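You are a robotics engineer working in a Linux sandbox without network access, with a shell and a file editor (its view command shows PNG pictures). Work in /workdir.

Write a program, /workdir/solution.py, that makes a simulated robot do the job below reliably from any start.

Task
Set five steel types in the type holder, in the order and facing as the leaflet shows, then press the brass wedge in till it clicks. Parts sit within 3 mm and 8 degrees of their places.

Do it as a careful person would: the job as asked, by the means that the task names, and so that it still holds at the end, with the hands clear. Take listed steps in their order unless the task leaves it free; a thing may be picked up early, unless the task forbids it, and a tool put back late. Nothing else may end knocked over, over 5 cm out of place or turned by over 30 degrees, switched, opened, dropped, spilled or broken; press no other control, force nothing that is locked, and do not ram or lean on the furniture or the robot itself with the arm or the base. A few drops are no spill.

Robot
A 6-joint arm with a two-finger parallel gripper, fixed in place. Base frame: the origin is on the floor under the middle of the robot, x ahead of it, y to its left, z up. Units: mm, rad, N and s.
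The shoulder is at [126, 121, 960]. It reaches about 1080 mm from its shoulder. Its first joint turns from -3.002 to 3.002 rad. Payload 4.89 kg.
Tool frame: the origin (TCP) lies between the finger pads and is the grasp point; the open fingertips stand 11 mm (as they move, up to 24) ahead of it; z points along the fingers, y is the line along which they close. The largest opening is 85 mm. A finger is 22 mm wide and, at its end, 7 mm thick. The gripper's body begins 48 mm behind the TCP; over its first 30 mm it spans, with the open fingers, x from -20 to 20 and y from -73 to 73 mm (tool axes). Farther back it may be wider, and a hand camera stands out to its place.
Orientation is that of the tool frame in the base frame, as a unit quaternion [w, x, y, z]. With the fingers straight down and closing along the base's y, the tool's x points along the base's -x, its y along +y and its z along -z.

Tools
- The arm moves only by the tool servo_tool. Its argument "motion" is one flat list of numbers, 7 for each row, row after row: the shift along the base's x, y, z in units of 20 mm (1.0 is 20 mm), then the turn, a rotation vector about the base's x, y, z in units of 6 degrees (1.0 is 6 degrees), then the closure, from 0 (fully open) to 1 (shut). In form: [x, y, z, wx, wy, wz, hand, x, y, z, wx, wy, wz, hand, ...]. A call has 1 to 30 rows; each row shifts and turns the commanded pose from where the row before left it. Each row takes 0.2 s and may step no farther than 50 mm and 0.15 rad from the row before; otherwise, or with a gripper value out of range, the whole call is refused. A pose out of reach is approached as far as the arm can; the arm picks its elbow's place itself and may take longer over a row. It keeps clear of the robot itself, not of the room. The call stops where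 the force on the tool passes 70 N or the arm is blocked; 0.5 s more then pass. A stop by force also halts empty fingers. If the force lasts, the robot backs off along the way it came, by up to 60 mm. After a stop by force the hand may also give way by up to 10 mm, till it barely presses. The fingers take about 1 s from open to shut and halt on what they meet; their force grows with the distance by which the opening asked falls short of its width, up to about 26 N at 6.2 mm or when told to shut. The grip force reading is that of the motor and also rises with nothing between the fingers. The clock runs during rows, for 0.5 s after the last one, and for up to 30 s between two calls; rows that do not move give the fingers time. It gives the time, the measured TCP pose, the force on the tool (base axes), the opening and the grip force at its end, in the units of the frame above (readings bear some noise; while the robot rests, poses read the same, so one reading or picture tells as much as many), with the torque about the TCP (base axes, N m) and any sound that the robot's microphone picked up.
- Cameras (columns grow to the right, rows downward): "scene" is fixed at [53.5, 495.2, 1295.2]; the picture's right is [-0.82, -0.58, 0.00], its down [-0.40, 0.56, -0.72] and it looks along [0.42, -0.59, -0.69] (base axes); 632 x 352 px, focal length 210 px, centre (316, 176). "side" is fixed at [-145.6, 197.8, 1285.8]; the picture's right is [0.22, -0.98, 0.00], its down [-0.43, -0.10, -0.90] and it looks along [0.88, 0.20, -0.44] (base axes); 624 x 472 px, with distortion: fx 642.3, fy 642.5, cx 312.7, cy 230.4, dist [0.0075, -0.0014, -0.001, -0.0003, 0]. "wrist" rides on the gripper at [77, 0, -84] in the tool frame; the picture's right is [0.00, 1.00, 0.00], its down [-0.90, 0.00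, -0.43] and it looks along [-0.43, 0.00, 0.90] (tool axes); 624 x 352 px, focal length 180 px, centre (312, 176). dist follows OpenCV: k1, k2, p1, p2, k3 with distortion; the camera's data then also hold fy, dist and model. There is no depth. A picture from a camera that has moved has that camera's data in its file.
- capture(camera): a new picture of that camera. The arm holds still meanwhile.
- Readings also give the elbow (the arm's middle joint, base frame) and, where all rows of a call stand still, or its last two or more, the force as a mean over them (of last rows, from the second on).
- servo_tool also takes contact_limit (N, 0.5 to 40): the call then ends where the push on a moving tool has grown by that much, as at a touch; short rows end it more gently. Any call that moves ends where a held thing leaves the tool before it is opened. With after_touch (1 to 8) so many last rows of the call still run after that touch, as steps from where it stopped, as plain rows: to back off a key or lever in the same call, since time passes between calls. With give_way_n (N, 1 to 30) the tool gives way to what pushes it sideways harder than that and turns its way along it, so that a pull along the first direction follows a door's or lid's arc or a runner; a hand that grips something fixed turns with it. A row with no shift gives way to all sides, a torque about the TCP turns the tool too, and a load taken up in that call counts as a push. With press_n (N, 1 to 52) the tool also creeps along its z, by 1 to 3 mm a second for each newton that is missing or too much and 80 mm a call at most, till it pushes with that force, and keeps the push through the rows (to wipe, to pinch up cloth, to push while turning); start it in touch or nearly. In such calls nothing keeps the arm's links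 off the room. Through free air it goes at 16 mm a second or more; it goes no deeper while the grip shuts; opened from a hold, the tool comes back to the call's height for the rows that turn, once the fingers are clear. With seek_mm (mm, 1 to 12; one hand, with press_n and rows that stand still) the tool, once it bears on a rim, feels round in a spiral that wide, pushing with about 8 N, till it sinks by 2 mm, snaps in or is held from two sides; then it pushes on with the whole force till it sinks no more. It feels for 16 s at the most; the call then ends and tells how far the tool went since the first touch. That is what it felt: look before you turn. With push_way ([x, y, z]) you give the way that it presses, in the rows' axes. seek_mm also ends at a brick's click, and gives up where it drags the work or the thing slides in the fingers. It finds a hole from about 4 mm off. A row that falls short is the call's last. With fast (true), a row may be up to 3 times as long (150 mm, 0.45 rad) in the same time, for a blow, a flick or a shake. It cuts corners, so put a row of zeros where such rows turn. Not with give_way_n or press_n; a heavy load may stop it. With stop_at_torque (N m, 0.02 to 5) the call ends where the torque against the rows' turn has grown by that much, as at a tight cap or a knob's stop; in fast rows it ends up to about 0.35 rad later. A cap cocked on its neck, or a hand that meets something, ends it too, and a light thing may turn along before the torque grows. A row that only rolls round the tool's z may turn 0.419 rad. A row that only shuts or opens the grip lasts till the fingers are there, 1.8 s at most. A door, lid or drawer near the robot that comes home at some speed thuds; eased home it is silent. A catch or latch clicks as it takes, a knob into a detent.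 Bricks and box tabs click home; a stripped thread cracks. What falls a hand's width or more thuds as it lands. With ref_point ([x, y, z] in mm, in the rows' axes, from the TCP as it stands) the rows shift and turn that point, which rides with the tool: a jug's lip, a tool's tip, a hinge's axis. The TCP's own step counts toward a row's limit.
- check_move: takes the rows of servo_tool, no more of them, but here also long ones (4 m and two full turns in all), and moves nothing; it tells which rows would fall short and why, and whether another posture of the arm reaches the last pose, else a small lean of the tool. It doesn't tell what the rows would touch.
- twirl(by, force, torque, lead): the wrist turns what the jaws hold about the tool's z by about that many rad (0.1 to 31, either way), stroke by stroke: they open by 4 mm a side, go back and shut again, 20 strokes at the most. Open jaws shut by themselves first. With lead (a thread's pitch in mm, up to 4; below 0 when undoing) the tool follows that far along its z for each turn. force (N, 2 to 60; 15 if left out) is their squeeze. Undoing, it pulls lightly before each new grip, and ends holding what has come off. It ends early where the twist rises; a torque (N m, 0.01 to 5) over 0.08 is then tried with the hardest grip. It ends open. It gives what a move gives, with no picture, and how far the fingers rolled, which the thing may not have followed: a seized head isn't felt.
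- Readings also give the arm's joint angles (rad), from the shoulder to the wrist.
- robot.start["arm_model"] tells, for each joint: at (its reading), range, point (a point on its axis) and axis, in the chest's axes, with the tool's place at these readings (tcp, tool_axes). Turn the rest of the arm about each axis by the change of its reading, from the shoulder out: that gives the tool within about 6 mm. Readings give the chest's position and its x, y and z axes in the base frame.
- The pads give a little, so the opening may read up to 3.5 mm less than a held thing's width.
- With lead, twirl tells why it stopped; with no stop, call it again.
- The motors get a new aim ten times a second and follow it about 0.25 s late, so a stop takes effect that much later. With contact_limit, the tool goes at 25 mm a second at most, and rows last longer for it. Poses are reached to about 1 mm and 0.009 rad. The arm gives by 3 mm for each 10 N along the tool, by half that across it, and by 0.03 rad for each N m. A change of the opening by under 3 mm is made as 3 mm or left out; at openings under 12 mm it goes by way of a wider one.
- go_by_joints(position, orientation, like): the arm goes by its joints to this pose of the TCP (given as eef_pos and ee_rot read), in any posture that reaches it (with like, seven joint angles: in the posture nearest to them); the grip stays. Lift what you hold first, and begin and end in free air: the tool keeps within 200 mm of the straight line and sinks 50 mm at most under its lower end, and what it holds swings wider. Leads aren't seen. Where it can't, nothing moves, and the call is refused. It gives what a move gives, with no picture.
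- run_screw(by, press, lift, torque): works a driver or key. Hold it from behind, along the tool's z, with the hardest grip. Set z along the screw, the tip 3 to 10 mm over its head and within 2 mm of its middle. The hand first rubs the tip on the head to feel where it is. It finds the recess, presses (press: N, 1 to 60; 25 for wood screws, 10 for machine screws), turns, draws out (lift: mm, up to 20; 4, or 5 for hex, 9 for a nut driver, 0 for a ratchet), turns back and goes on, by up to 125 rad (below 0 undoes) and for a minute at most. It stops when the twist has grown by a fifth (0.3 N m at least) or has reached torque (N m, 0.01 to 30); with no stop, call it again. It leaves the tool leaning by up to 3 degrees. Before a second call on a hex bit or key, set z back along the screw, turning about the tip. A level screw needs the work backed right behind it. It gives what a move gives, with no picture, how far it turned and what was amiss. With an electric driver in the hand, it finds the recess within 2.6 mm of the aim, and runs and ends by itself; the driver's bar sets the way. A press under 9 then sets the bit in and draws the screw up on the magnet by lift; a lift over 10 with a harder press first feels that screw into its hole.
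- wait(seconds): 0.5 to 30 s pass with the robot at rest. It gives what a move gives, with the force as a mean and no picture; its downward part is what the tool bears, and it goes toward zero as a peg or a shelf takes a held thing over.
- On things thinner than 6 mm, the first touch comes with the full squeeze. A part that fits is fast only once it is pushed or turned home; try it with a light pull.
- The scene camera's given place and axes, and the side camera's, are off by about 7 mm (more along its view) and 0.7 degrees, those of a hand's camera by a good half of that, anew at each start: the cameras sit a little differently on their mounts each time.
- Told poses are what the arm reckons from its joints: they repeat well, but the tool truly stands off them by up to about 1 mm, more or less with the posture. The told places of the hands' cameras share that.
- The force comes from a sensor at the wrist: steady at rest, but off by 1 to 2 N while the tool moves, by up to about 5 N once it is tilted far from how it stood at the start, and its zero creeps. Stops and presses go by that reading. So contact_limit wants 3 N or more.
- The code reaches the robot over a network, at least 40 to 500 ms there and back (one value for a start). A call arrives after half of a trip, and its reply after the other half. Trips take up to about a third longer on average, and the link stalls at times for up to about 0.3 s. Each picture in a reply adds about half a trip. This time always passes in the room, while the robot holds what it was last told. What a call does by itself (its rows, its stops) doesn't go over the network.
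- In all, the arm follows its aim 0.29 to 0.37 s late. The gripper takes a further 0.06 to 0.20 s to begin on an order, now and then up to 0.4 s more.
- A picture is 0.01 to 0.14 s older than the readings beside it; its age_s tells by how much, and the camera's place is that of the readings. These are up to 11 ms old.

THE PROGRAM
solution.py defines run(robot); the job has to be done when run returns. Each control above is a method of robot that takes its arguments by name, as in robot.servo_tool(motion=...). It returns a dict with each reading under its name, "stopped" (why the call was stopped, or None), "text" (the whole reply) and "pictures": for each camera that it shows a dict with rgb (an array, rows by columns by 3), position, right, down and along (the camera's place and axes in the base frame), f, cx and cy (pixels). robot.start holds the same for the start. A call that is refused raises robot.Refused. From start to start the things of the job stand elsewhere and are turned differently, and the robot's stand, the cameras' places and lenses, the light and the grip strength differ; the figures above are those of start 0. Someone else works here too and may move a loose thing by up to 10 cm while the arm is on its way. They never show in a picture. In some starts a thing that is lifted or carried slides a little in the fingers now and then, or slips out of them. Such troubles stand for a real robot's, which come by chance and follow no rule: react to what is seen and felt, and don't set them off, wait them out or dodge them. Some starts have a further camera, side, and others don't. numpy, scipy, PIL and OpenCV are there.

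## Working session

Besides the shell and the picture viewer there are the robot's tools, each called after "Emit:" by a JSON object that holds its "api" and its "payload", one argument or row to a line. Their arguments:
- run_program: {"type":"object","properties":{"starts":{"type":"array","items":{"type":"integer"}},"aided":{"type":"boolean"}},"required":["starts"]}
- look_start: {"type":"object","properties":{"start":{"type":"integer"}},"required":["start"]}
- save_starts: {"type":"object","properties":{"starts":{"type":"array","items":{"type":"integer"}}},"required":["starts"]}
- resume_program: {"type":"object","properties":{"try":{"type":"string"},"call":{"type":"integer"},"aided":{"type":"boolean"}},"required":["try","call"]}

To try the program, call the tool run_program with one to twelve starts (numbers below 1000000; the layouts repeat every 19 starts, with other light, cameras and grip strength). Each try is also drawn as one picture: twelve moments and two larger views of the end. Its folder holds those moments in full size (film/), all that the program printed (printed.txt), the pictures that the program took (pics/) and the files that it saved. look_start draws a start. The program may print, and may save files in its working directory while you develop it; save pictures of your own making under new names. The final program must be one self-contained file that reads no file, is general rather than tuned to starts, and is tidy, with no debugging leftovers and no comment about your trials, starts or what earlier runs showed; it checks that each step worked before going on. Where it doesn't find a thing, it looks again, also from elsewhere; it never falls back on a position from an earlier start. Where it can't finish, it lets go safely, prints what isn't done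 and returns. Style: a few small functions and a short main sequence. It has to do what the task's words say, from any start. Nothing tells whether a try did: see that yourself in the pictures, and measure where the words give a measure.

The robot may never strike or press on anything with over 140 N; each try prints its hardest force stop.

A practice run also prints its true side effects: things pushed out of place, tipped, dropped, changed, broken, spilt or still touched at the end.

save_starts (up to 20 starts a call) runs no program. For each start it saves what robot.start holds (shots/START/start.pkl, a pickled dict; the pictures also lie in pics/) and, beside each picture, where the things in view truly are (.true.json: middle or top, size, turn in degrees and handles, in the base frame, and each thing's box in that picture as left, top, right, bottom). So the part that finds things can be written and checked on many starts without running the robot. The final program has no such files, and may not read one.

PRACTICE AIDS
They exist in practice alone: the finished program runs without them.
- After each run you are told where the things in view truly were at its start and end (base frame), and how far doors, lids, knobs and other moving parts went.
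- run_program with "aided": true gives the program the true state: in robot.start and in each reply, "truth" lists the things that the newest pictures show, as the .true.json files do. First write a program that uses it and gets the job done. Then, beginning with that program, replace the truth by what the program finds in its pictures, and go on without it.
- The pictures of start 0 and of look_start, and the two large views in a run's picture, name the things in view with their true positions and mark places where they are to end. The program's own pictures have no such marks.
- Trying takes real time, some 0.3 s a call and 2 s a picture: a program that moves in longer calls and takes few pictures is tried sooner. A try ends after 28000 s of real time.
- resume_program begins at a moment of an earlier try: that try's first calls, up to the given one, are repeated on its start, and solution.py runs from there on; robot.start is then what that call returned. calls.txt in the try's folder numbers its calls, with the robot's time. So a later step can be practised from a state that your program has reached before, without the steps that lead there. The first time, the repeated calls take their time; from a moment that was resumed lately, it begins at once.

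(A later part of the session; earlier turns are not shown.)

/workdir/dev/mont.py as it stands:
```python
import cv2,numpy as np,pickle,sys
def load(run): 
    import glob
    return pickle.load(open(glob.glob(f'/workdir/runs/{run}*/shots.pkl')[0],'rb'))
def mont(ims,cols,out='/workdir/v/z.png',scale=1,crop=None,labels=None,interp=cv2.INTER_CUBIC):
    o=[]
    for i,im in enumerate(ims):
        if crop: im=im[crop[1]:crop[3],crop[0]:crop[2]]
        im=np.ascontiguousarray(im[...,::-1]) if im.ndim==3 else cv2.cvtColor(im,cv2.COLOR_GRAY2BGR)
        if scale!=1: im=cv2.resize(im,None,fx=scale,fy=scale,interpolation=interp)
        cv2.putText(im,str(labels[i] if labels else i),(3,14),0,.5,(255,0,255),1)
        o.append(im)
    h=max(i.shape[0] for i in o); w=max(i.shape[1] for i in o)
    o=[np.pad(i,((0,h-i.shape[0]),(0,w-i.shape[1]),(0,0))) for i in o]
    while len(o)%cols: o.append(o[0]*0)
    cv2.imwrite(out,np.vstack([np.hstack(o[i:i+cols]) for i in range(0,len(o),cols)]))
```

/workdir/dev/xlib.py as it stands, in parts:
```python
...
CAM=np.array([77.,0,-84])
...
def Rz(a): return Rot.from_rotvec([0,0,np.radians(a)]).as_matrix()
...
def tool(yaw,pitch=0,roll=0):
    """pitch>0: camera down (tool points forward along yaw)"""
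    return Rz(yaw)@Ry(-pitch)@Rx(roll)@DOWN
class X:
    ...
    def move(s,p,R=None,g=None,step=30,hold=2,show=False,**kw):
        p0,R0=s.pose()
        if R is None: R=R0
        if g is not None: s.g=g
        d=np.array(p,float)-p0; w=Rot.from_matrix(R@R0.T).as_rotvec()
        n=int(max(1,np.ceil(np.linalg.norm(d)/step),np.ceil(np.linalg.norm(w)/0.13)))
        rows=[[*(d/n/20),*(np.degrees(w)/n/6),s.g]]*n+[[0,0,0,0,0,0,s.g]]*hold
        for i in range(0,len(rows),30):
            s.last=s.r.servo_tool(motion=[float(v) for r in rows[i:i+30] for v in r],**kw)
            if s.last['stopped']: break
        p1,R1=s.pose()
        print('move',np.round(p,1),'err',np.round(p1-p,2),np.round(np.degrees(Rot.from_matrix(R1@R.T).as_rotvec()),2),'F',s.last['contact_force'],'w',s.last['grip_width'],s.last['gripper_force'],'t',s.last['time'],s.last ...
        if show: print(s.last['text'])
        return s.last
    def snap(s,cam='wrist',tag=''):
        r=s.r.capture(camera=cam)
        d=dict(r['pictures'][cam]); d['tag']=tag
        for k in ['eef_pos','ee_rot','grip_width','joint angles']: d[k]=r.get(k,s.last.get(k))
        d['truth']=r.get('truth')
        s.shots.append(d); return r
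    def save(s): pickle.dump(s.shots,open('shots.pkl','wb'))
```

View /workdir/v/z.png

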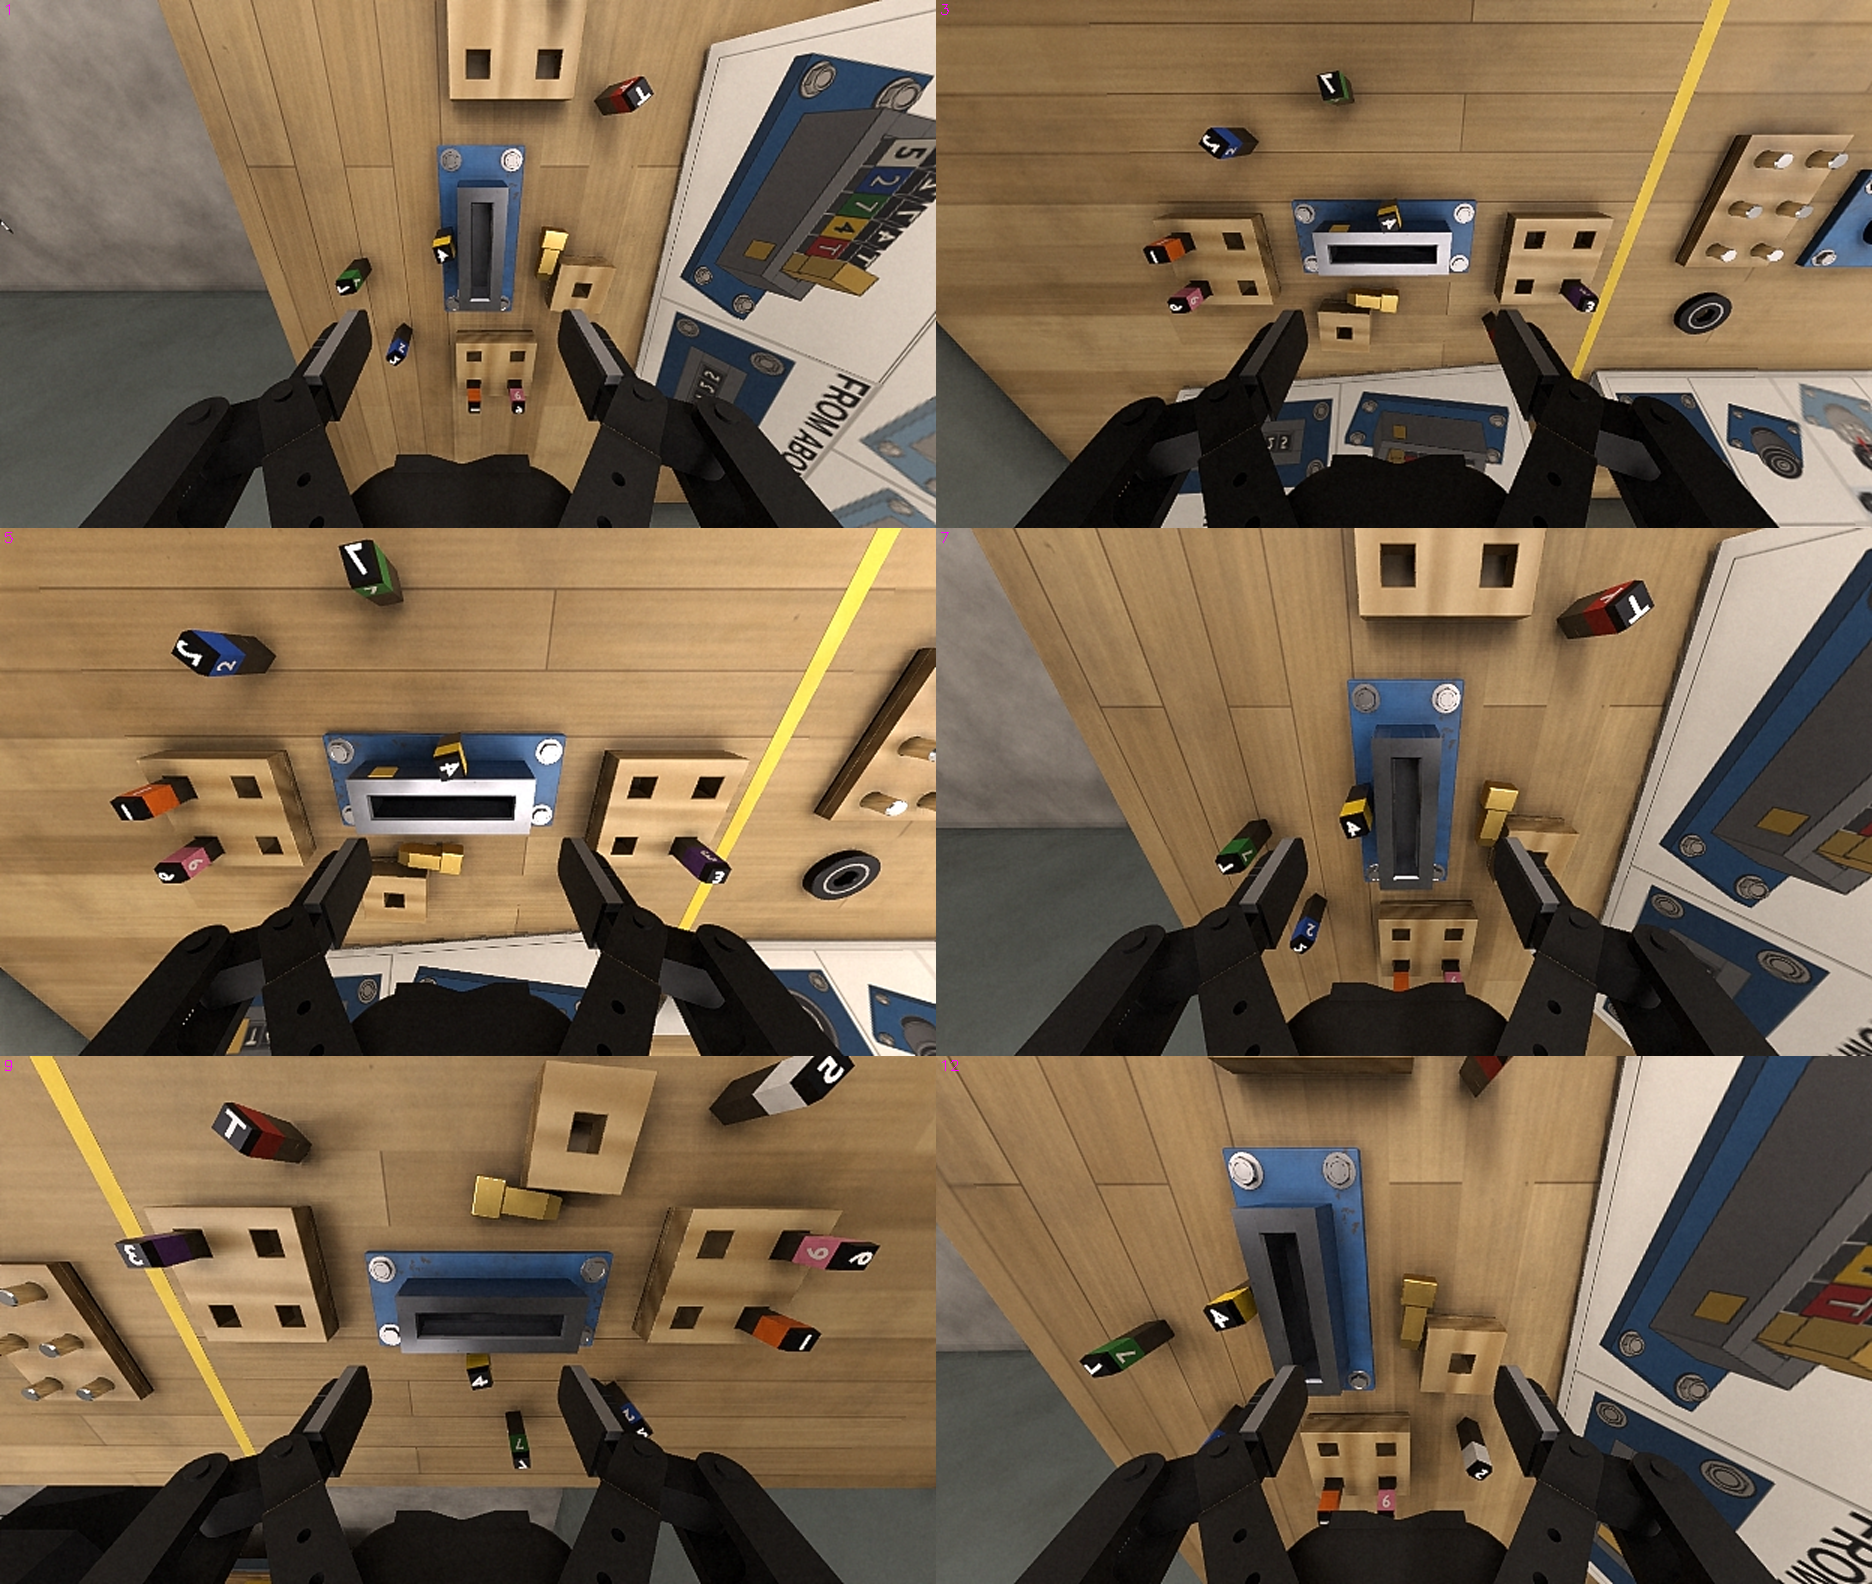

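View /workdir/v/z2.png

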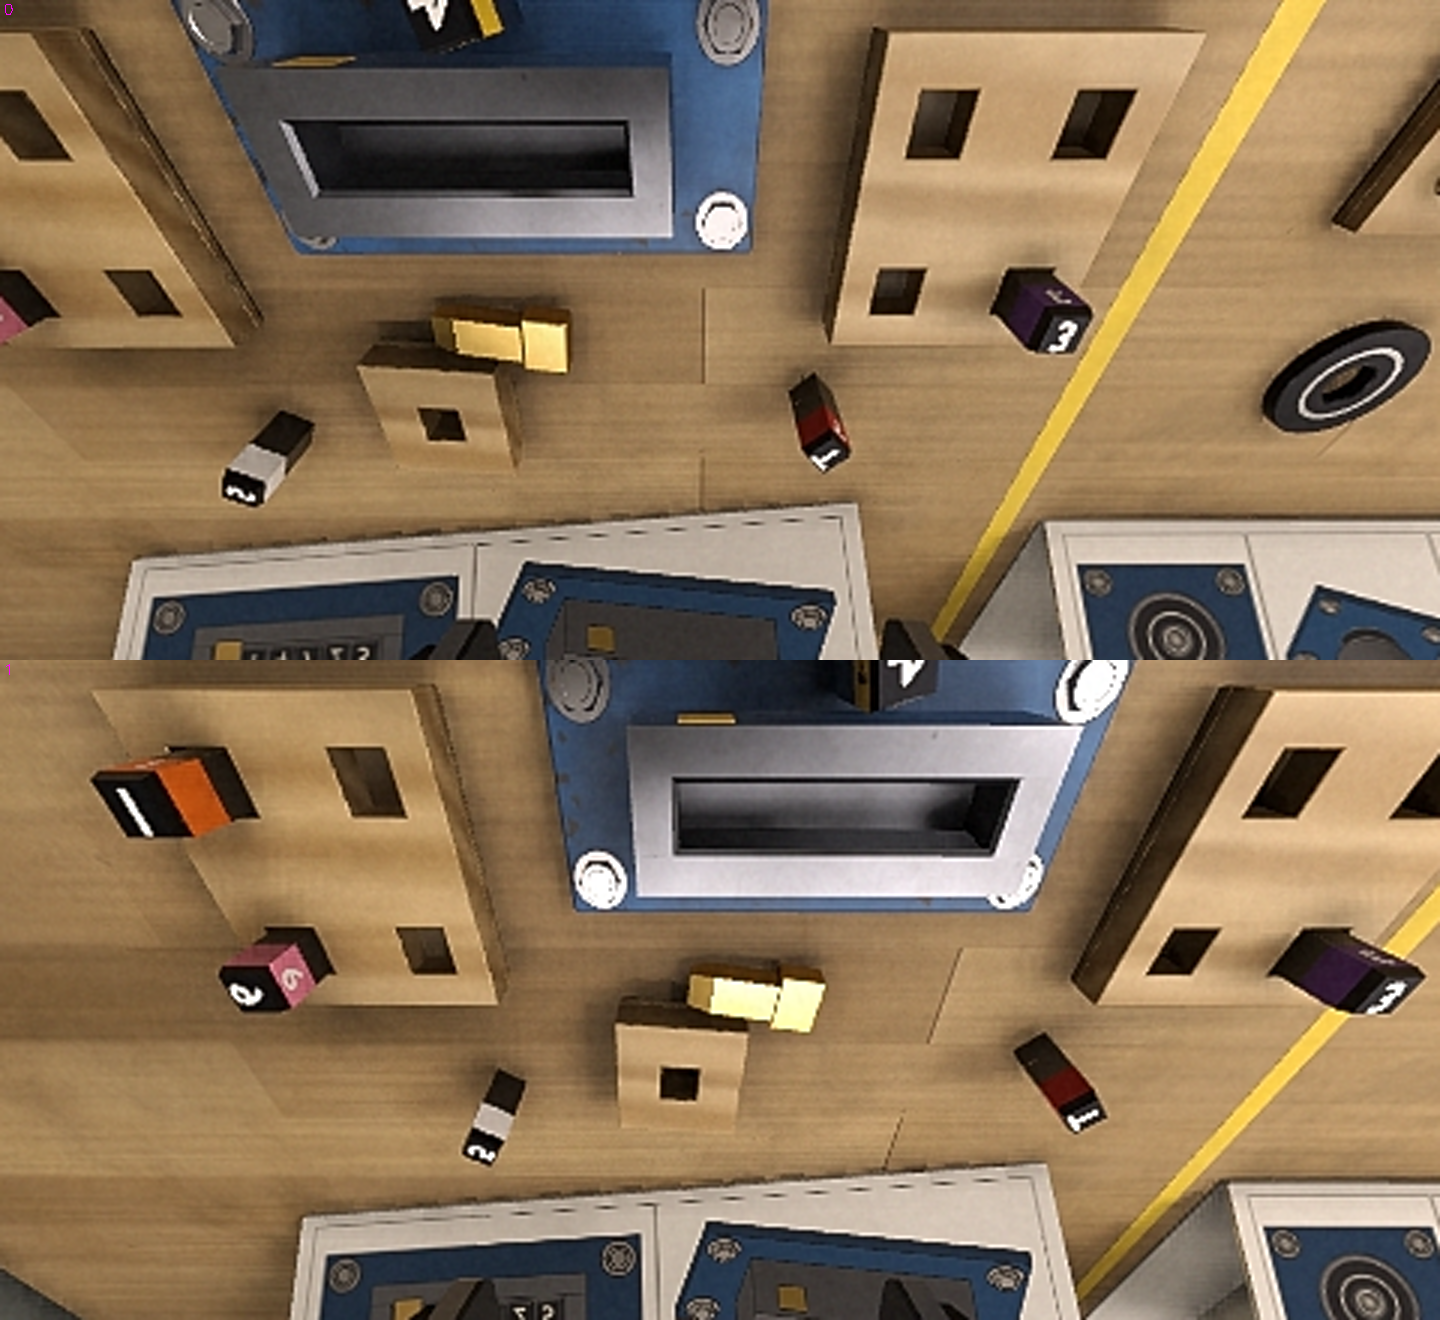

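```bash
cd /workdir/dev; python3 -c "
import cv2,scipy,numpy,PIL;print(cv2.__version__,scipy.__version__,numpy.__version__,PIL.__version__,hasattr(cv2,'SIFT_create'))"; which gcc cc; python3 -c "import matplotlib" ; cat > ba.py <<'E'
from mont import *
from scipy.spatial.transform import Rotation as Rot
from scipy.optimize import least_squares
def axes(s): 
    A=np.array([s['right'],s['down'],s['along']]).T
    u,_,v=np.linalg.svd(A); return u@v
def calib(S,verbose=True,free=True):
    sift=cv2.SIFT_create(contrastThreshold=0.01)
    F=[]
    for s in S:
        g=cv2.cvtColor(s['rgb'],cv2.COLOR_RGB2GRAY)
        # rectify onto the table
        c=np.array(s['position']);A=axes(s)
        o=c[:2]-250
        K=np.array([[s['f'],0,s['cx']-.5],[0,s['f'],s['cy']-.5],[0,0,1]])
        H=K@A.T@np.array([[1,0,o[0]-c[0]],[0,1,o[1]-c[1]],[0,0,740-c[2]]])
        w=cv2.warpPerspective(g,H,(500,500),flags=cv2.INTER_CUBIC|cv2.WARP_INVERSE_MAP)
        m=np.zeros_like(g); m[4:200,4:-4]=255
        m=cv2.warpPerspective(m,H,(500,500),flags=cv2.INTER_NEAREST|cv2.WARP_INVERSE_MAP)
        k,d=sift.detectAndCompute(w,m)
        P=np.array([p.pt for p in k]); px=cv2.perspectiveTransform(P[None],H)[0]
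        F.append((P+o,px,d))
    M=[]
    bf=cv2.BFMatcher()
    for i in range(len(S)):
        for j in range(i):
            mm=bf.knnMatch(F[i][2],F[j][2],k=2)
            for a,b in mm:
                if a.distance<0.7*b.distance and np.linalg.norm(F[i][0][a.queryIdx]-F[j][0][a.trainIdx])<30:
                    M.append((i,j,*F[i][1][a.queryIdx],*F[j][1][a.trainIdx]))
    M=np.array(M); I=M[:,0].astype(int);J=M[:,1].astype(int)
    C=np.array([s['position'] for s in S]);A=np.array([axes(s) for s in S]); f=S[0]['f']
    n=len(S)
    def cams(p):
        c=C+A@p[:3]; a=A@Rot.from_rotvec(np.radians(p[3:6])).as_matrix()
        if len(p)>8:
            q=p[8:].reshape(n,6); c=c+q[:,:3]; a=Rot.from_rotvec(np.radians(q[:,3:])).as_matrix()@a
        return c,a
    def rays(a,px,p):
        v=np.c_[(px-[311.5,175.5])/(f+p[6]),np.ones(len(px))]
        v[:,:2]*=1+p[7]*0.01*(v[:,:2]**2).sum(1)[:,None]
        v/=np.linalg.norm(v,axis=1)[:,None]
        return np.einsum('nij,nj->ni',a,v)
    def res(p):
        c,a=cams(p); r1=rays(a[I],M[:,2:4],p); r2=rays(a[J],M[:,4:6],p)
        b=c[J]-c[I]; b/=np.linalg.norm(b,axis=1)[:,None]
        e=np.einsum('ni,ni->n',np.cross(r1,r2),b)/np.sqrt((np.cross(b,r1)**2).sum(1)+(np.cross(b,r2)**2).sum(1))*f
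        if len(p)>8: e=np.r_[e,(p[8:].reshape(n,6)*[1,1,1,6,6,6]).ravel()*.3]
        return e
    r=least_squares(res,np.zeros(8),loss='cauchy',f_scale=1)
    r=least_squares(res,r.x,loss='cauchy',f_scale=.3)
    if verbose: print(len(M),r.x.round(3),np.median(abs(r.fun)))
    if free:
        r=least_squares(res,np.r_[r.x,np.zeros(6*n)],loss='cauchy',f_scale=.3)
        if verbose: print(r.x[:8].round(3),np.median(abs(r.fun[:len(M)]))); print(r.x[8:].reshape(n,6).round(2))
    c,a=cams(r.x)
    r1=rays(a[I],M[:,2:4],r.x); r2=rays(a[J],M[:,4:6],r.x)
    z=[]
    for u,v,ci,cj,e in zip(r1,r2,c[I],c[J],r.fun):
        if abs(e)<.4 and u@v<.95:
            t=np.linalg.lstsq(np.c_[u,-v],cj-ci,rcond=None)[0]; z.append((ci+t[0]*u)[2])
    h,b=np.histogram(z,np.arange(730,800,.5)); 
    if verbose: print([(float(b[i]+.25),int(h[i])) for i in range(len(h)) if h[i]>len(z)/100])
    return c,a,r.x
if __name__=='__main__':
    S=load(sys.argv[1]); 
    if len(sys.argv)>2: S=S[:int(sys.argv[2])]
    c,a,p=calib(S); pickle.dump((c,a,p),open(f'cal_{sys.argv[1]}.pkl','wb'))
E
time python3 ba.py 003 23
```

```text
4.12.0 1.16.1 2.3.5 12.3.0 True
3461 [ 1.385 -1.06  -2.251 -0.832  0.049  0.04   0.354  0.005] 0.2011809406783233
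[ 1.353 -1.223 -2.205 -0.805  0.057  0.053  1.068 -0.103] 0.17975363416152149
[[-1.18 -0.2  -0.04  0.01 -0.22 -0.03]
 [-0.39  0.09  0.21 -0.02 -0.04  0.  ]
 [ 0.36 -0.36  0.05  0.1   0.05  0.02]
 [-0.24  0.18  0.25 -0.01 -0.02 -0.03]
 [ 0.09 -0.    0.24  0.01  0.03  0.02]
 [-0.14  0.45 -0.04 -0.12  0.   -0.04]
 [-0.    0.06  0.06  0.03  0.01  0.02]
 [-0.02  0.23 -0.03 -0.05 -0.06 -0.04]
 [ 0.19  0.18 -0.07 -0.06  0.05 -0.  ]
 [ 0.06 -0.01 -0.19  0.    0.01 -0.  ]
 [-0.26 -0.37  0.04  0.03 -0.12  0.02]
 [ 0.23 -0.21  0.13  0.1   0.06 -0.05]
 [ 0.08  0.11  0.24 -0.01 -0.02 -0.04]
 [ 0.15 -0.07 -0.12 -0.02  0.04 -0.02]
 [ 0.04 -0.29 -0.24  0.09  0.06  0.02]
 [-0.05 -0.24 -0.24 -0.03 -0.05 -0.02]
 [-0.2   0.26  0.06 -0.16 -0.01 -0.  ]
 [ 0.11  0.01 -0.05 -0.   -0.03 -0.07]
 [ 0.4   0.06  0.26  0.02  0.05  0.06]
 [ 0.31  0.27  0.19 -0.03  0.07  0.07]
 [-0.29 -0.17 -0.11  0.06 -0.07  0.08]
 [-0.12  0.4  -0.44 -0.1  -0.02  0.01]
 [ 0.22 -0.38 -0.19  0.21  0.09  0.02]]
[(738.25, 17), (738.75, 31), (739.25, 54), (739.75, 64), (740.25, 44), (740.75, 26), (741.25, 14), (741.75, 11), (752.75, 11), (753.25, 11), (753.75, 16), (760.25, 27), (760.75, 71), (761.25, 112), (761.75, 114), (762.25, 56), (762.75, 39), (763.25, 27), (763.75, 27), (764.25, 15), (786.75, 13), (787.25, 24), (787.75, 16), (796.25, 12)]which: no gcc in (/usr/local/sbin:/usr/local/bin:/usr/sbin:/usr/bin:/sbin:/bin)
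which: no cc in (/usr/local/sbin:/usr/local/bin:/usr/sbin:/usr/bin:/sbin:/bin)
Traceback (most recent call last):
  File "<string>", line 1, in <module>
    import matplotlib
ModuleNotFoundError: No module named 'matplotlib'

real	0m6.349s
user	0m10.887s
sys	0m0.313s
```

Emit:
{"api": "save_starts", "payload": {
  "starts": [1000,2001,31337,54321,777777,999998]
}}

```text
shots/1000: start.pkl, pics/000_scene.true.json, pics/000_wrist.true.json, pics/000_side.true.json
shots/2001: start.pkl, pics/000_scene.true.json, pics/000_wrist.true.json, pics/000_side.true.json
shots/31337: start.pkl, pics/000_scene.true.json, pics/000_wrist.true.json, pics/000_side.true.json
shots/54321: start.pkl, pics/000_scene.true.json, pics/000_wrist.true.json, pics/000_side.true.json
shots/777777: start.pkl, pics/000_scene.true.json, pics/000_wrist.true.json, pics/000_side.true.json
shots/999998: start.pkl, pics/000_scene.true.json, pics/000_wrist.true.json, pics/000_side.true.json
```

```bash
cd /workdir/dev; cat > /tmp/a.py <<'E'
import json,glob,pickle,numpy as np,sys
sys.path.insert(0,'/workdir/dev')
from mont import *
ims=[];L=[]
for s in [12,13,14,15,16,17,18,1000,2001,31337,54321,777777,999998]:
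    d=pickle.load(open(f'/workdir/shots/{s}/start.pkl','rb'))
    seen={}
    for f in glob.glob(f'/workdir/shots/{s}/pics/*.true.json'):
        for t in json.load(open(f))['things']:
            seen[(t['name'],tuple(t['centre']))]=t
    o=[]
    for k,t in sorted(seen.items()):
        n=t['name']
        if any(w in n for w in ['type','wedge','roller block','leaflet']) and 'purple' not in n:
            o.append(f"{n[:6]}{tuple(int(v) for v in t['centre'])}y{int(t['yaw'])}"+(f"T{t['tilt']}" if t['tilt'] else ''))
    if s>18: print(s,s%19,d['eef_pos'],list(d['pictures']),' '.join(o).replace(', ',','))
    if 'side' in d['pictures']: ims.append(d['pictures']['side']['rgb']);L.append(s)
mont(ims,4,scale=.75,labels=L)
E
python3 /tmp/a.py
```

```text
1000 12 [497.2, 369.8, 1072.4] ['scene', 'wrist', 'side'] blue s(618,425,764)y-42 brass (536,678,747)y-74T90 green (606,690,764)y-141 red st(653,635,764)y-132 roller(400,523,746)y0 type b(575,573,751)y0 white (652,456,764)y47 yellow(780,473,764)y-143
2001 6 [261.2, 412.3, 1005.9] ['scene', 'wrist', 'side'] blue s(691,529,764)y100 brass (588,345,747)y-117T90 green (743,568,764)y96 red st(777,359,764)y21 roller(450,423,746)y0 white (805,419,772)y77 yellow(750,614,764)y-14
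31337 6 [371.9, 281.2, 993.6] ['scene', 'wrist', 'side'] blue s(691,529,764)y100 brass (588,345,747)y-117T90 green (743,568,764)y96 red st(777,359,764)y21 roller(450,423,746)y0 white (805,419,772)y77 yellow(750,614,764)y-14
54321 0 [440.7, -92.4, 1013.1] ['scene', 'wrist', 'side'] blue s(655,433,772)y-26 brass (608,317,747)y-13T90 green (438,405,764)y149 red st(742,282,764)y-158 white (541,253,764)y21 yellow(662,309,764)y-10
777777 12 [559.9, -19.3, 1077.9] ['scene', 'wrist', 'side'] blue s(617,426,764)y-42 brass (535,679,747)y-74T90 green (605,690,764)y-141 red st(652,635,764)y-132 white (652,456,764)y47 yellow(779,473,764)y-143
999998 9 [150.3, 579.6, 1027.3] ['scene', 'wrist', 'side'] blue s(674,496,764)y-68 brass (899,508,747)y90T90 green (623,305,764)y-5 leafle(215,677,873)y0 red st(442,393,764)y-6 roller(350,373,746)y0 white (614,496,764)y119 yellow(872,319,764)y6
```

View /workdir/v/z.png

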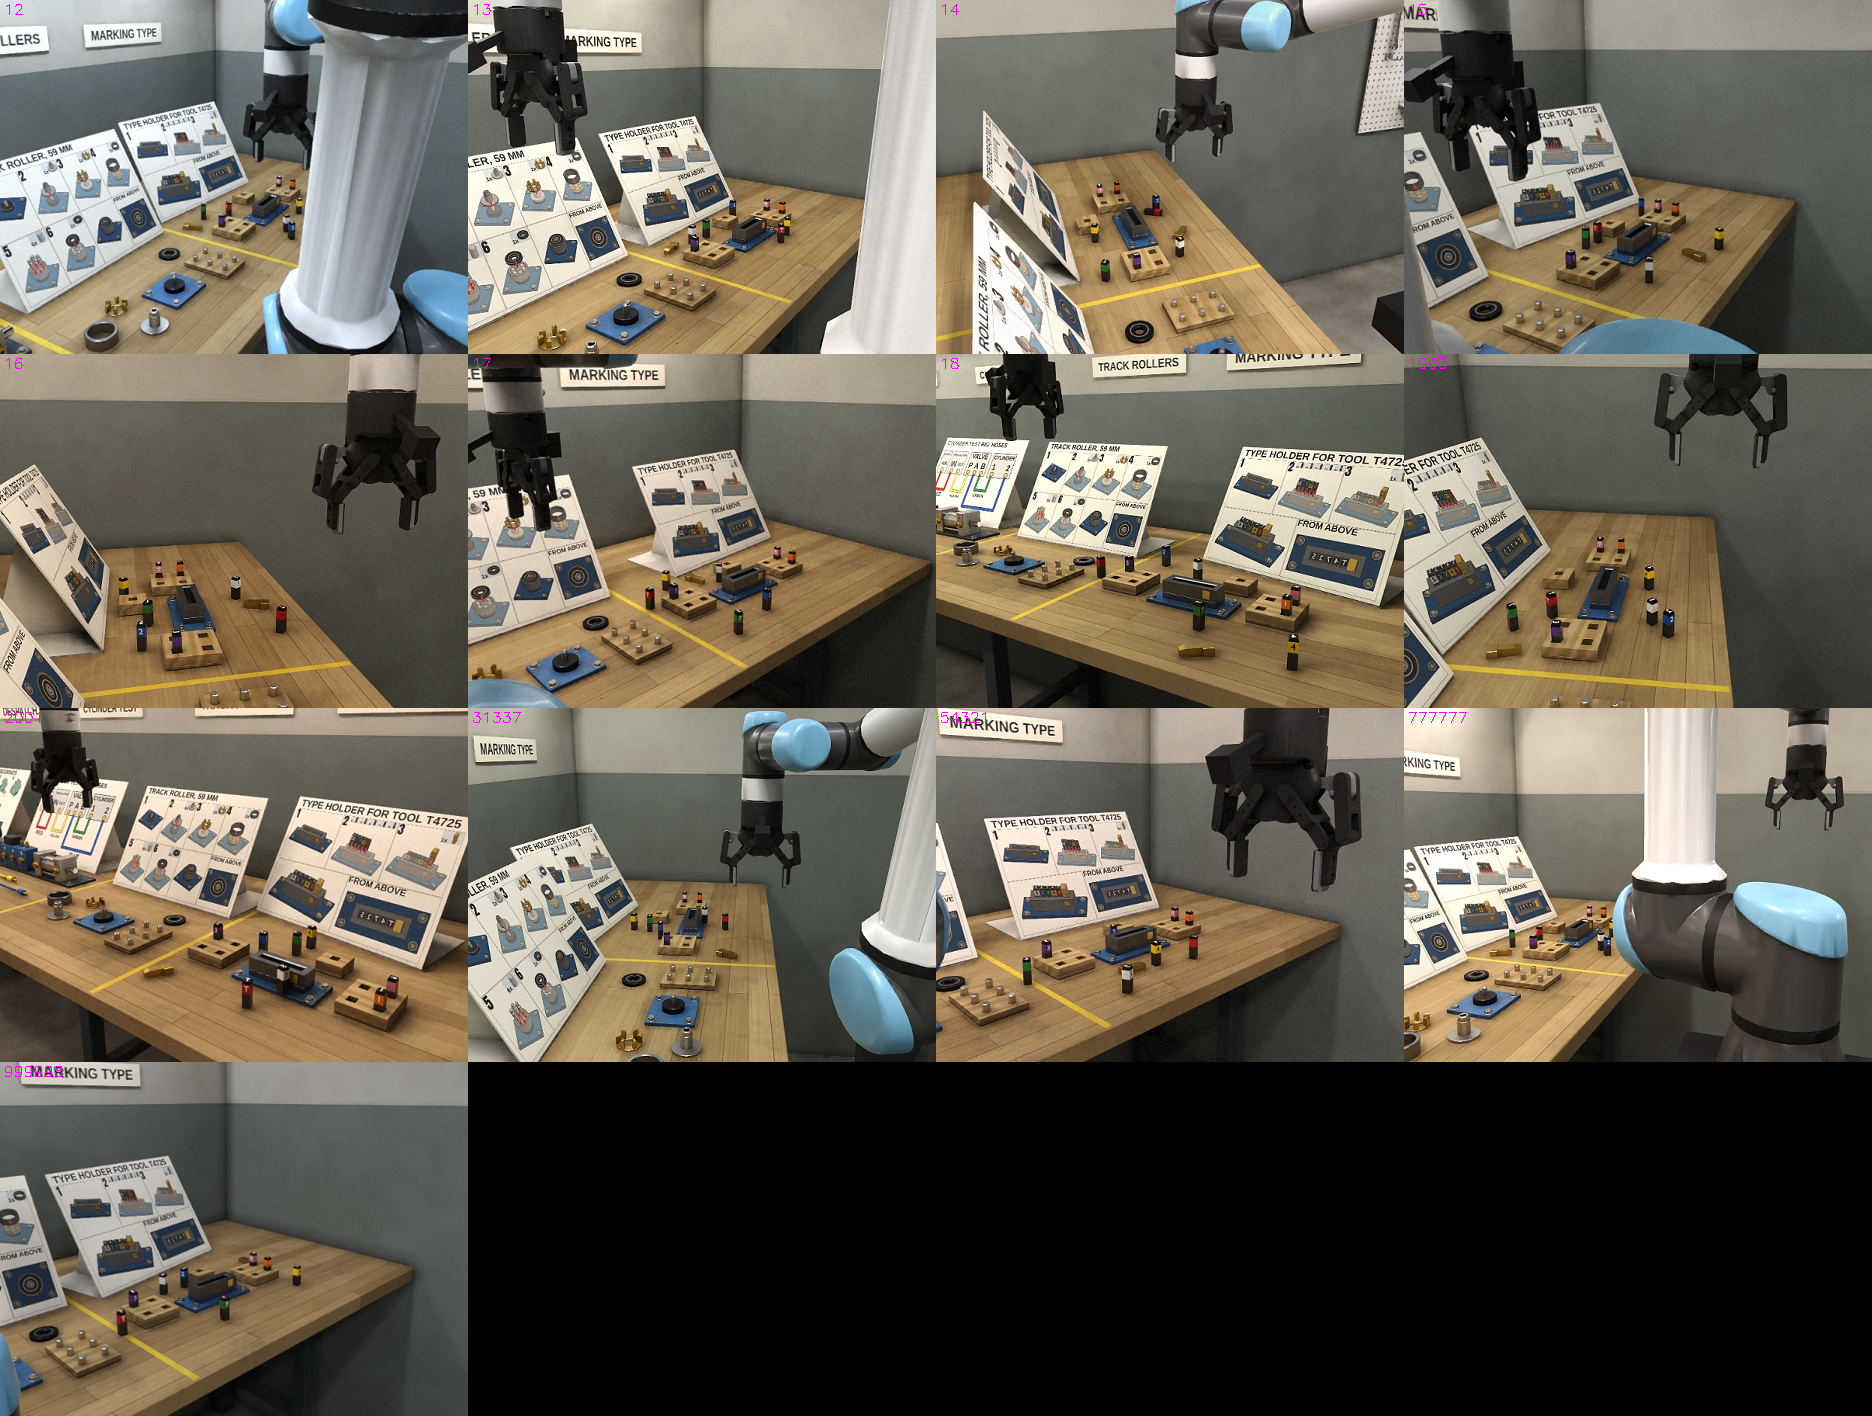

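```bash
cd /workdir/dev; cat > orth.py <<'E'
from mont import *
def plane(s,c,A,o,u,v,w,h,res=0.125,f=None):
    f=f or s['f']
    K=np.array([[f,0,s['cx']-.5],[0,f,s['cy']-.5],[0,0,1]])
    H=K@A.T@np.c_[np.array(u)*res,np.array(v)*res,np.array(o)-c]
    return cv2.warpPerspective(s['rgb'],H,(int(w/res),int(h/res)),flags=cv2.INTER_CUBIC|cv2.WARP_INVERSE_MAP)
def grid(im,res,step=10):
    im=im.copy()
    for x in np.arange(0,im.shape[1],step/res):
        for y in np.arange(0,im.shape[0],step/res): cv2.circle(im,(int(x),int(y)),1,(0,255,0),-1)
    return im
E
python3 -c "
from orth import *
S=load('003');c,a,p=pickle.load(open('cal_003.pkl','rb'))
f=S[0]['f']+p[6]
ims=[]
for z in [748,778]:
  for i in [5,9,15,16]:
    ims.append(grid(plane(S[i],c[i],a[i],[590,500,z],[1,0,0],[0,-1,0],180,90,.2,f),.2))
mont([ims[i] for i in [0,4,1,5,2,6,3,7]],2)
"
```

```text
(no output)
```

View /workdir/v/z.png

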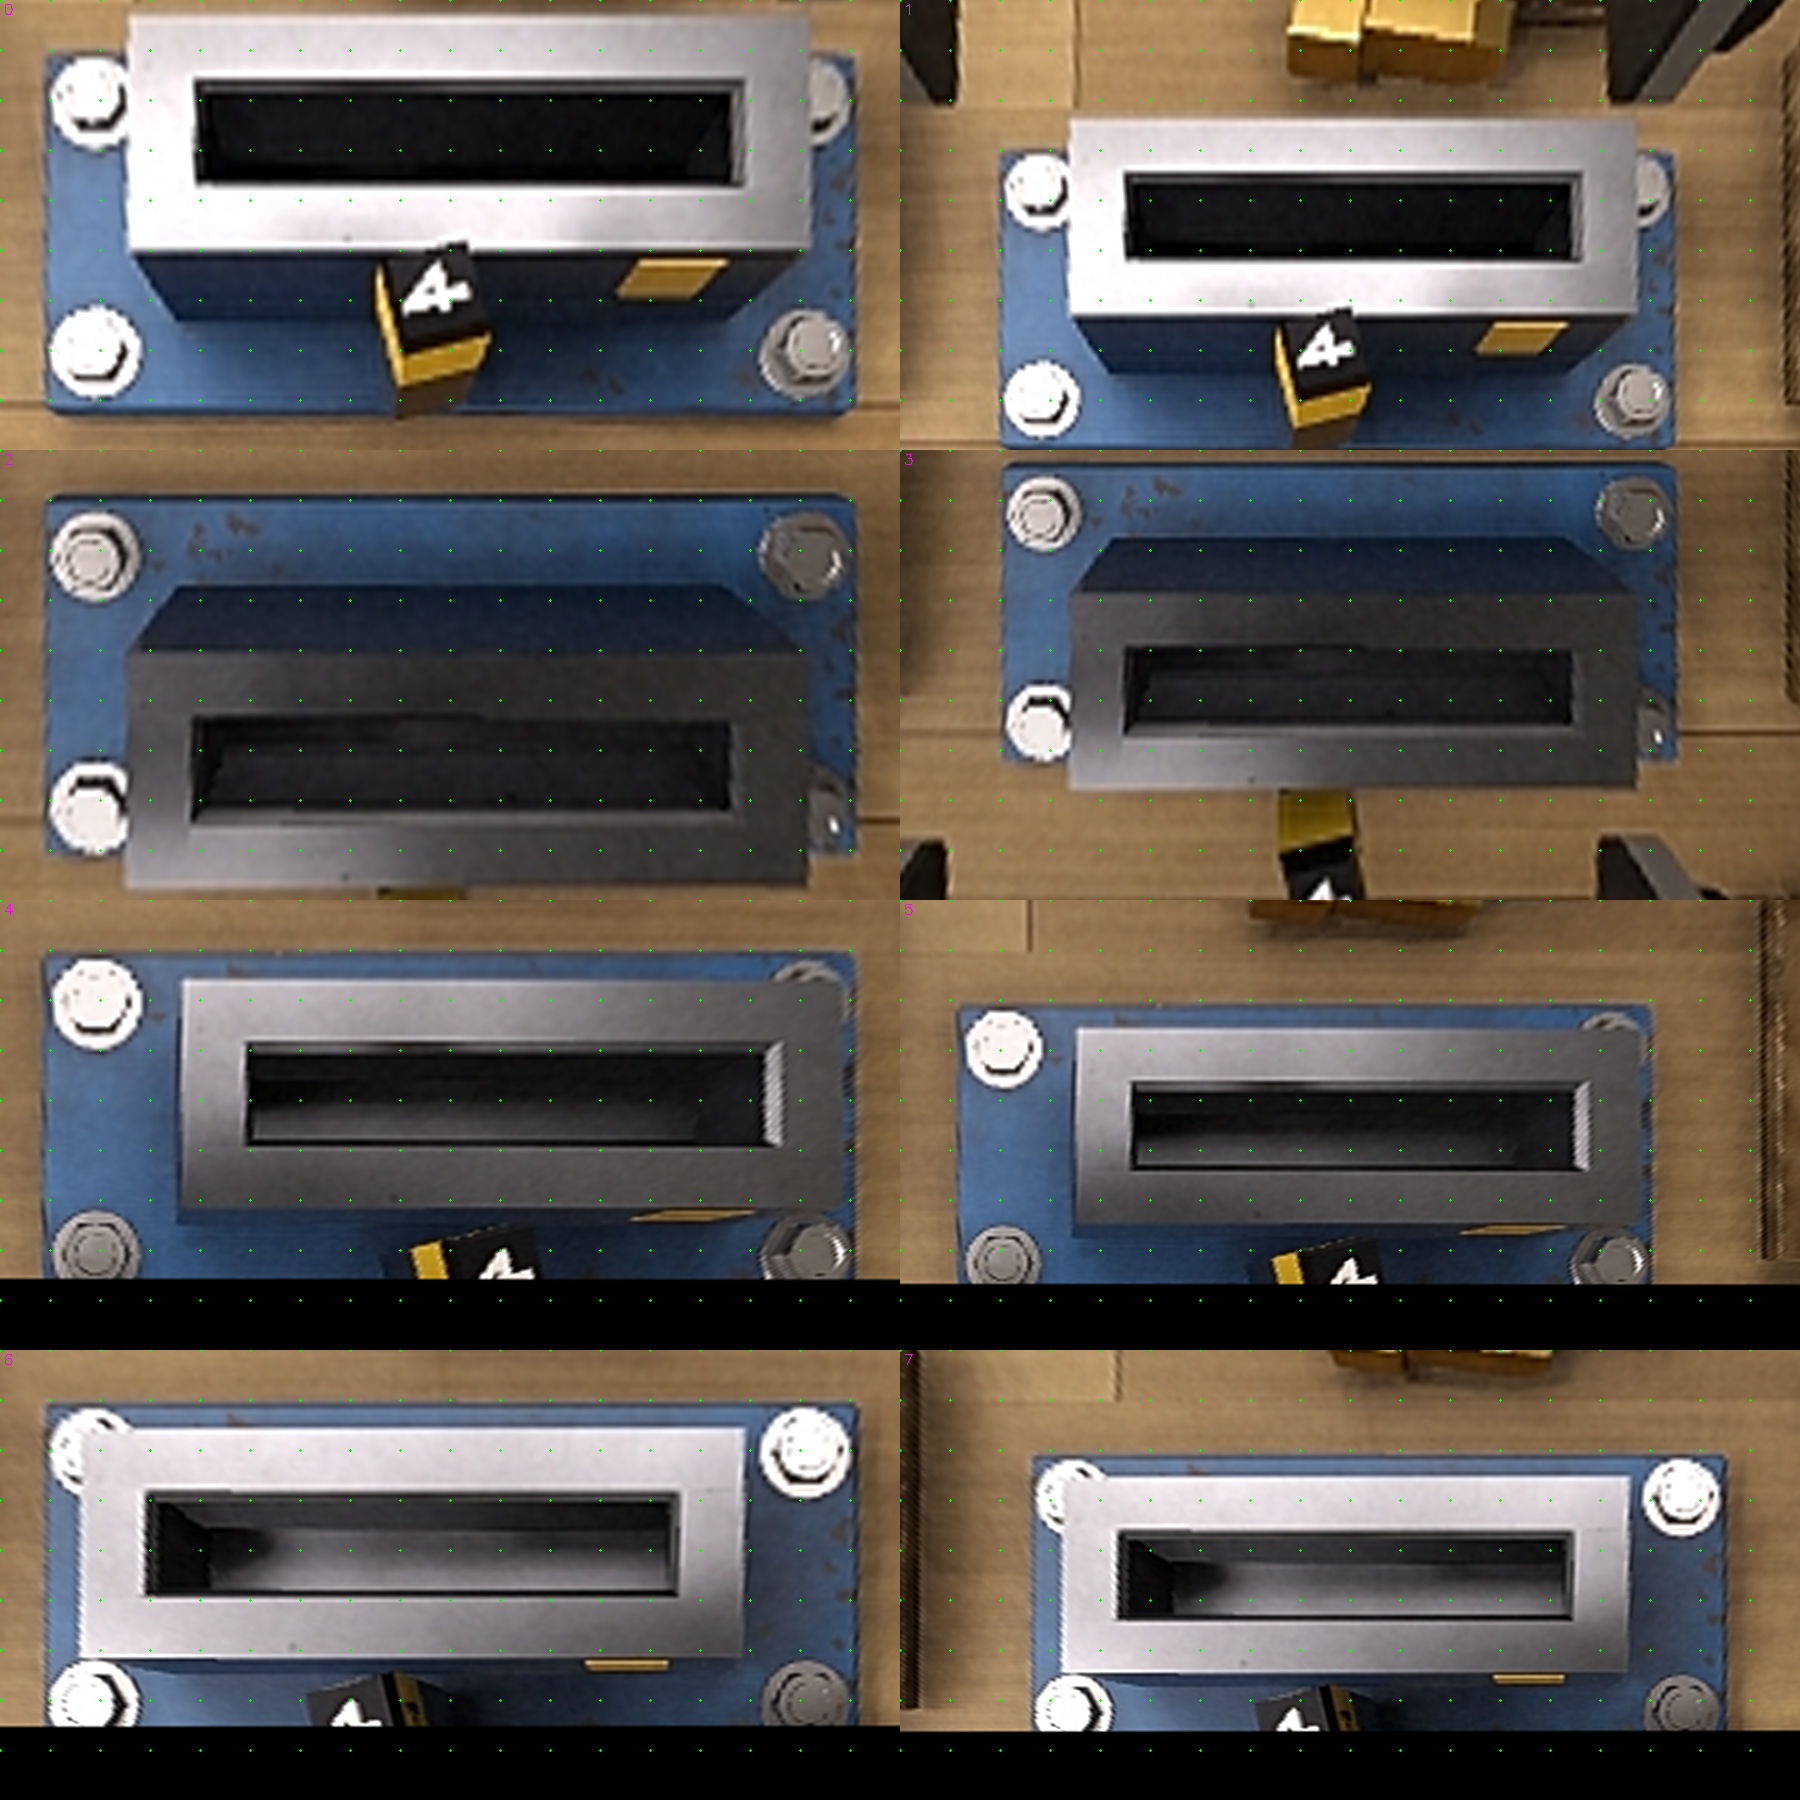

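```bash
cd /workdir/dev; cat > x2.py <<'E'
def run(robot):
    x=X(robot)
    def look(target,yaw,pitch,dist,zc):
        R=tool(yaw,pitch); d=Rz(yaw)@[1,0,0]
        c=np.array([target[0],target[1],zc])-dist*d
        return c-R@CAM,R
    W=[588,346]
    x.move([560,340,900],tool(0)); x.snap()
    for yaw in [-117,-72,-27,18,63,108,153]:
        p,R=look(W,yaw,0,20,860); x.move(p,R); x.snap()
        p,R=look(W,yaw,35,55,800); x.move(p,R); x.snap()
        x.move(p+[0,0,40],R)
    x.move([700,340,900],tool(90))
    T=[777,359]
    for yaw in [111,66,21,-24]:
        p,R=look(T,yaw,0,30,890); x.move(p,R); x.snap()
        p,R=look(T,yaw,30,45,845); x.move(p,R); x.snap()
        x.move(p+[0,0,40],R)
    Hc=[780,453]
    for yaw,dx in [(0,-30),(0,20),(90,-30),(90,30)]:
        p,R=look([Hc[0]+dx,Hc[1]],yaw,25,0,860); x.move(p+[0,0,30],R);x.move(p,R); x.snap()
        x.move(p+[0,0,30],R)
    n=len(x.shots)
    # gripper from the side camera
    sc=robot.start['pictures']['side']; a=sc['along']; ya=np.degrees(np.arctan2(a[1],a[0]))
    P=sc['position']+a*520; P[2]=850; print(P,ya)
    for yaw,g in [(ya+90,0),(ya,0),(ya,.5),(ya,.84),(ya+90,.84)]:
        x.move(P,tool(yaw),g=g,hold=4); x.snap('side'); x.snap()
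    x.snap('scene')
    x.save()
E
cat xlib.py x2.py > ../solution.py
```

```text
(no output)
```

Emit:
{"api": "run_program", "payload": {
  "starts": [6]
}}

```text
start 6: the program ran to its end; ended at 122 s after 90 calls; force stops 0; side effects: none; picture: runs/005_start6/film.png
truly, at the start (base frame, mm): white steel type middle [805.0, 419.0, 772.0], turned 77.0 degrees; blue steel type middle [691.0, 529.0, 764.0], turned 100.0 degrees; green steel type middle [743.0, 568.0, 764.0], turned 96.0 degrees; yellow steel type middle [750.0, 614.0, 764.0], turned -14.0 degrees; red steel type middle [777.0, 359.0, 764.0], turned 21.0 degrees; brass wedge middle [588.0, 346.0, 747.0], turned -117.0 degrees; bearing roller middle [471.0, 383.0, 756.0], turned 0.0 degrees; bearing roller middle [471.0, 423.0, 756.0], turned 0.0 degrees; bearing roller middle [429.0, 383.0, 756.0], turned 0.0 degrees; roller block middle [450.0, 423.0, 746.0], turned 0.0 degrees; bearing roller middle [429.0, 423.0, 756.0], turned 0.0 degrees; purple steel type middle [603.0, 497.0, 770.0], turned 0.0 degrees; bearing roller middle [471.0, 463.0, 756.0], turned 0.0 degrees; type block middle [625.0, 473.0, 751.0], turned 0.0 degrees; bearing roller middle [429.0, 463.0, 756.0], turned 0.0 degrees; black end plate middle [435.0, 543.0, 744.0], turned 180.0 degrees
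truly, at the end (base frame, mm): white steel type middle [831.0, 393.0, 747.0], turned -114.0 degrees; blue steel type middle [691.0, 529.0, 764.0], turned 100.0 degrees; green steel type middle [743.0, 568.0, 764.0], turned 96.0 degrees; yellow steel type middle [750.0, 614.0, 764.0], turned -14.0 degrees; red steel type middle [777.0, 359.0, 764.0], turned 21.0 degrees; brass wedge middle [588.0, 346.0, 747.0], turned -117.0 degrees; bearing roller middle [471.0, 383.0, 756.0], turned 0.0 degrees; bearing roller middle [429.0, 383.0, 756.0], turned 0.0 degrees; bearing roller middle [471.0, 423.0, 756.0], turned 0.0 degrees; roller block middle [450.0, 423.0, 746.0], turned 0.0 degrees; bearing roller middle [429.0, 423.0, 756.0], turned 0.0 degrees; bearing roller middle [471.0, 463.0, 756.0], turned 0.0 degrees; bearing roller middle [429.0, 463.0, 756.0], turned 0.0 degrees; type block middle [625.0, 473.0, 751.0], turned 0.0 degrees; purple steel type middle [603.0, 497.0, 770.0], turned 0.0 degrees; black end plate middle [435.0, 543.0, 744.0], turned 180.0 degrees
 -0.75] [-0.08  0.05 -0.26] F [-1.0, 1.3, 1.0] w 85.2 0.0 t 73.5 None []
move [836.5 381.8 850.8] err [0.25 0.18 0.05] [-0.08  0.05 -0.26] F [-0.4, 1.5, 0.4] w 85.2 0.1 t 75.2 None []
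move [819.9 339.9 806. ] err [-0.64 -0.18 -0.3 ] [0.14 0.09 0.46] F [0.2, -0.6, 0.8] w 85.2 0.1 t 78.0 None []
move [835.2 333.1 810.8] err [ 0.12  0.2  -0.45] [ 0.23 -0.17 -0.2 ] F [-0.9, 1.6, 0.0] w 85.2 0.1 t 80.3 None []
move [835.2 333.1 850.8] err [0.12 0.2  0.55] [-0.07  0.15 -0.16] F [0.1, 1.7, 0.2] w 85.2 0.1 t 82.1 None []
move [855.3 453.  846.4] err [-0.19 -0.7  -0.41] [-0.19 -0.18  0.31] F [-0.7, 1.5, 0.7] w 85.2 0.1 t 84.3 None []
move [855.3 453.  816.4] err [ 0.61 -0.3  -0.11] [ 0.27  0.04 -0.17] F [-0.9, 0.9, 0.8] w 85.2 0.1 t 85.7 None []
move [855.3 453.  846.4] err [-0.19  0.4   0.29] [ 0.27  0.04 -0.17] F [-1.1, 1.4, 0.7] w 85.2 0.2 t 87.4 None []
move [905.3 453.  846.4] err [-0.19  0.    0.29] [-0.3  -0.07  0.29] F [-1.2, 1.3, -0.1] w 85.2 0.0 t 89.0 None []
move [905.3 453.  816.4] err [ 0.31  0.6  -0.11] [-0.3  -0.07  0.29] F [-0.1, 1.4, 1.2] w 85.2 0.1 t 90.6 None []
move [905.3 453.  846.4] err [-0.09 -0.2   0.39] [ 0.16  0.18 -0.2 ] F [-1.3, 1.3, 0.1] w 85.2 0.0 t 92.3 None []
move [750.  558.3 846.4] err [ 0.8  -0.89  0.09] [ 0.07  0.01 -0.41] F [0.9, 0.4, 1.4] w 85.2 0.0 t 96.3 None []
move [750.  558.3 816.4] err [-0.1   0.71  0.19] [ 0.15 -0.02  0.08] F [0.9, -0.2, 1.2] w 85.2 0.2 t 97.9 None []
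move [750.  558.3 846.4] err [-0.3  -0.49 -0.21] [ 0.15 -0.02  0.08] F [0.5, 0.0, 0.6] w 85.2 0.1 t 99.4 None []
move [810.  558.3 846.4] err [-0.1   0.01 -0.21] [0.   0.12 0.19] F [-0.1, 0.5, 0.8] w 85.2 0.1 t 101.2 None []
move [810.  558.3 816.4] err [-0.1   0.11  0.39] [0.   0.12 0.19] F [0.7, -0.3, 1.5] w 85.2 0.1 t 102.6 None []
move [810.  558.3 846.4] err [-0.2   0.11  0.39] [-0.5  -0.09 -0.35] F [0.2, 0.3, 0.1] w 85.2 0.0 t 104.2 None []
[504.544 247.92  850.   ] 33.32445652901389
move [504.5 247.9 850. ] err [-0.24 -0.12 -0.2 ] [ 0.01  0.26 -0.04] F [0.0, 0.0, 0.4] w 85.2 0.0 t 108.8 None []
move [504.5 247.9 850. ] err [-0.34 -0.32 -0.2 ] [ 0.14 -0.08  0.28] F [-0.3, 0.1, -0.2] w 85.2 0.2 t 113.2 None []
move [504.5 247.9 850. ] err [-0.34 -0.32 -0.1 ] [-0.08 -0.14 -0.08] F [0.3, 0.3, 0.4] w 42.0 0.0 t 115.3 None []
move [504.5 247.9 850. ] err [ 0.76  0.38 -0.3 ] [-0.08 -0.14 -0.08] F [-0.5, 0.2, 0.2] w 13.3 0.2 t 117.4 None []
move [504.5 247.9 850. ] err [-0.64  0.38 -0.4 ] [-0.11 -0.2  -0.14] F [0.2, -0.2, 0.5] w 13.3 0.0 t 121.9 None []
```

```bash
cd /workdir/dev; python3 -c "
from orth import *
S=load('005')
print(len(S))
mont([S[i]['rgb'] for i in [1,2,3,4,5,6,7,8,9,10,12,14]],4,scale=2.4,crop=(215,30,410,220),labels=[1,2,3,4,5,6,7,8,9,10,12,14])
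mont([S[i]['rgb'] for i in [15,16,17,18,19,20,21,22]],4,scale=2.4,crop=(215,30,410,240),out='../v/z2.png')
mont([S[i]['rgb'] for i in [27,29,31,33]],4,scale=1.6,crop=(170,0,460,400),out='../v/z3.png')
"
```

```text
38
```

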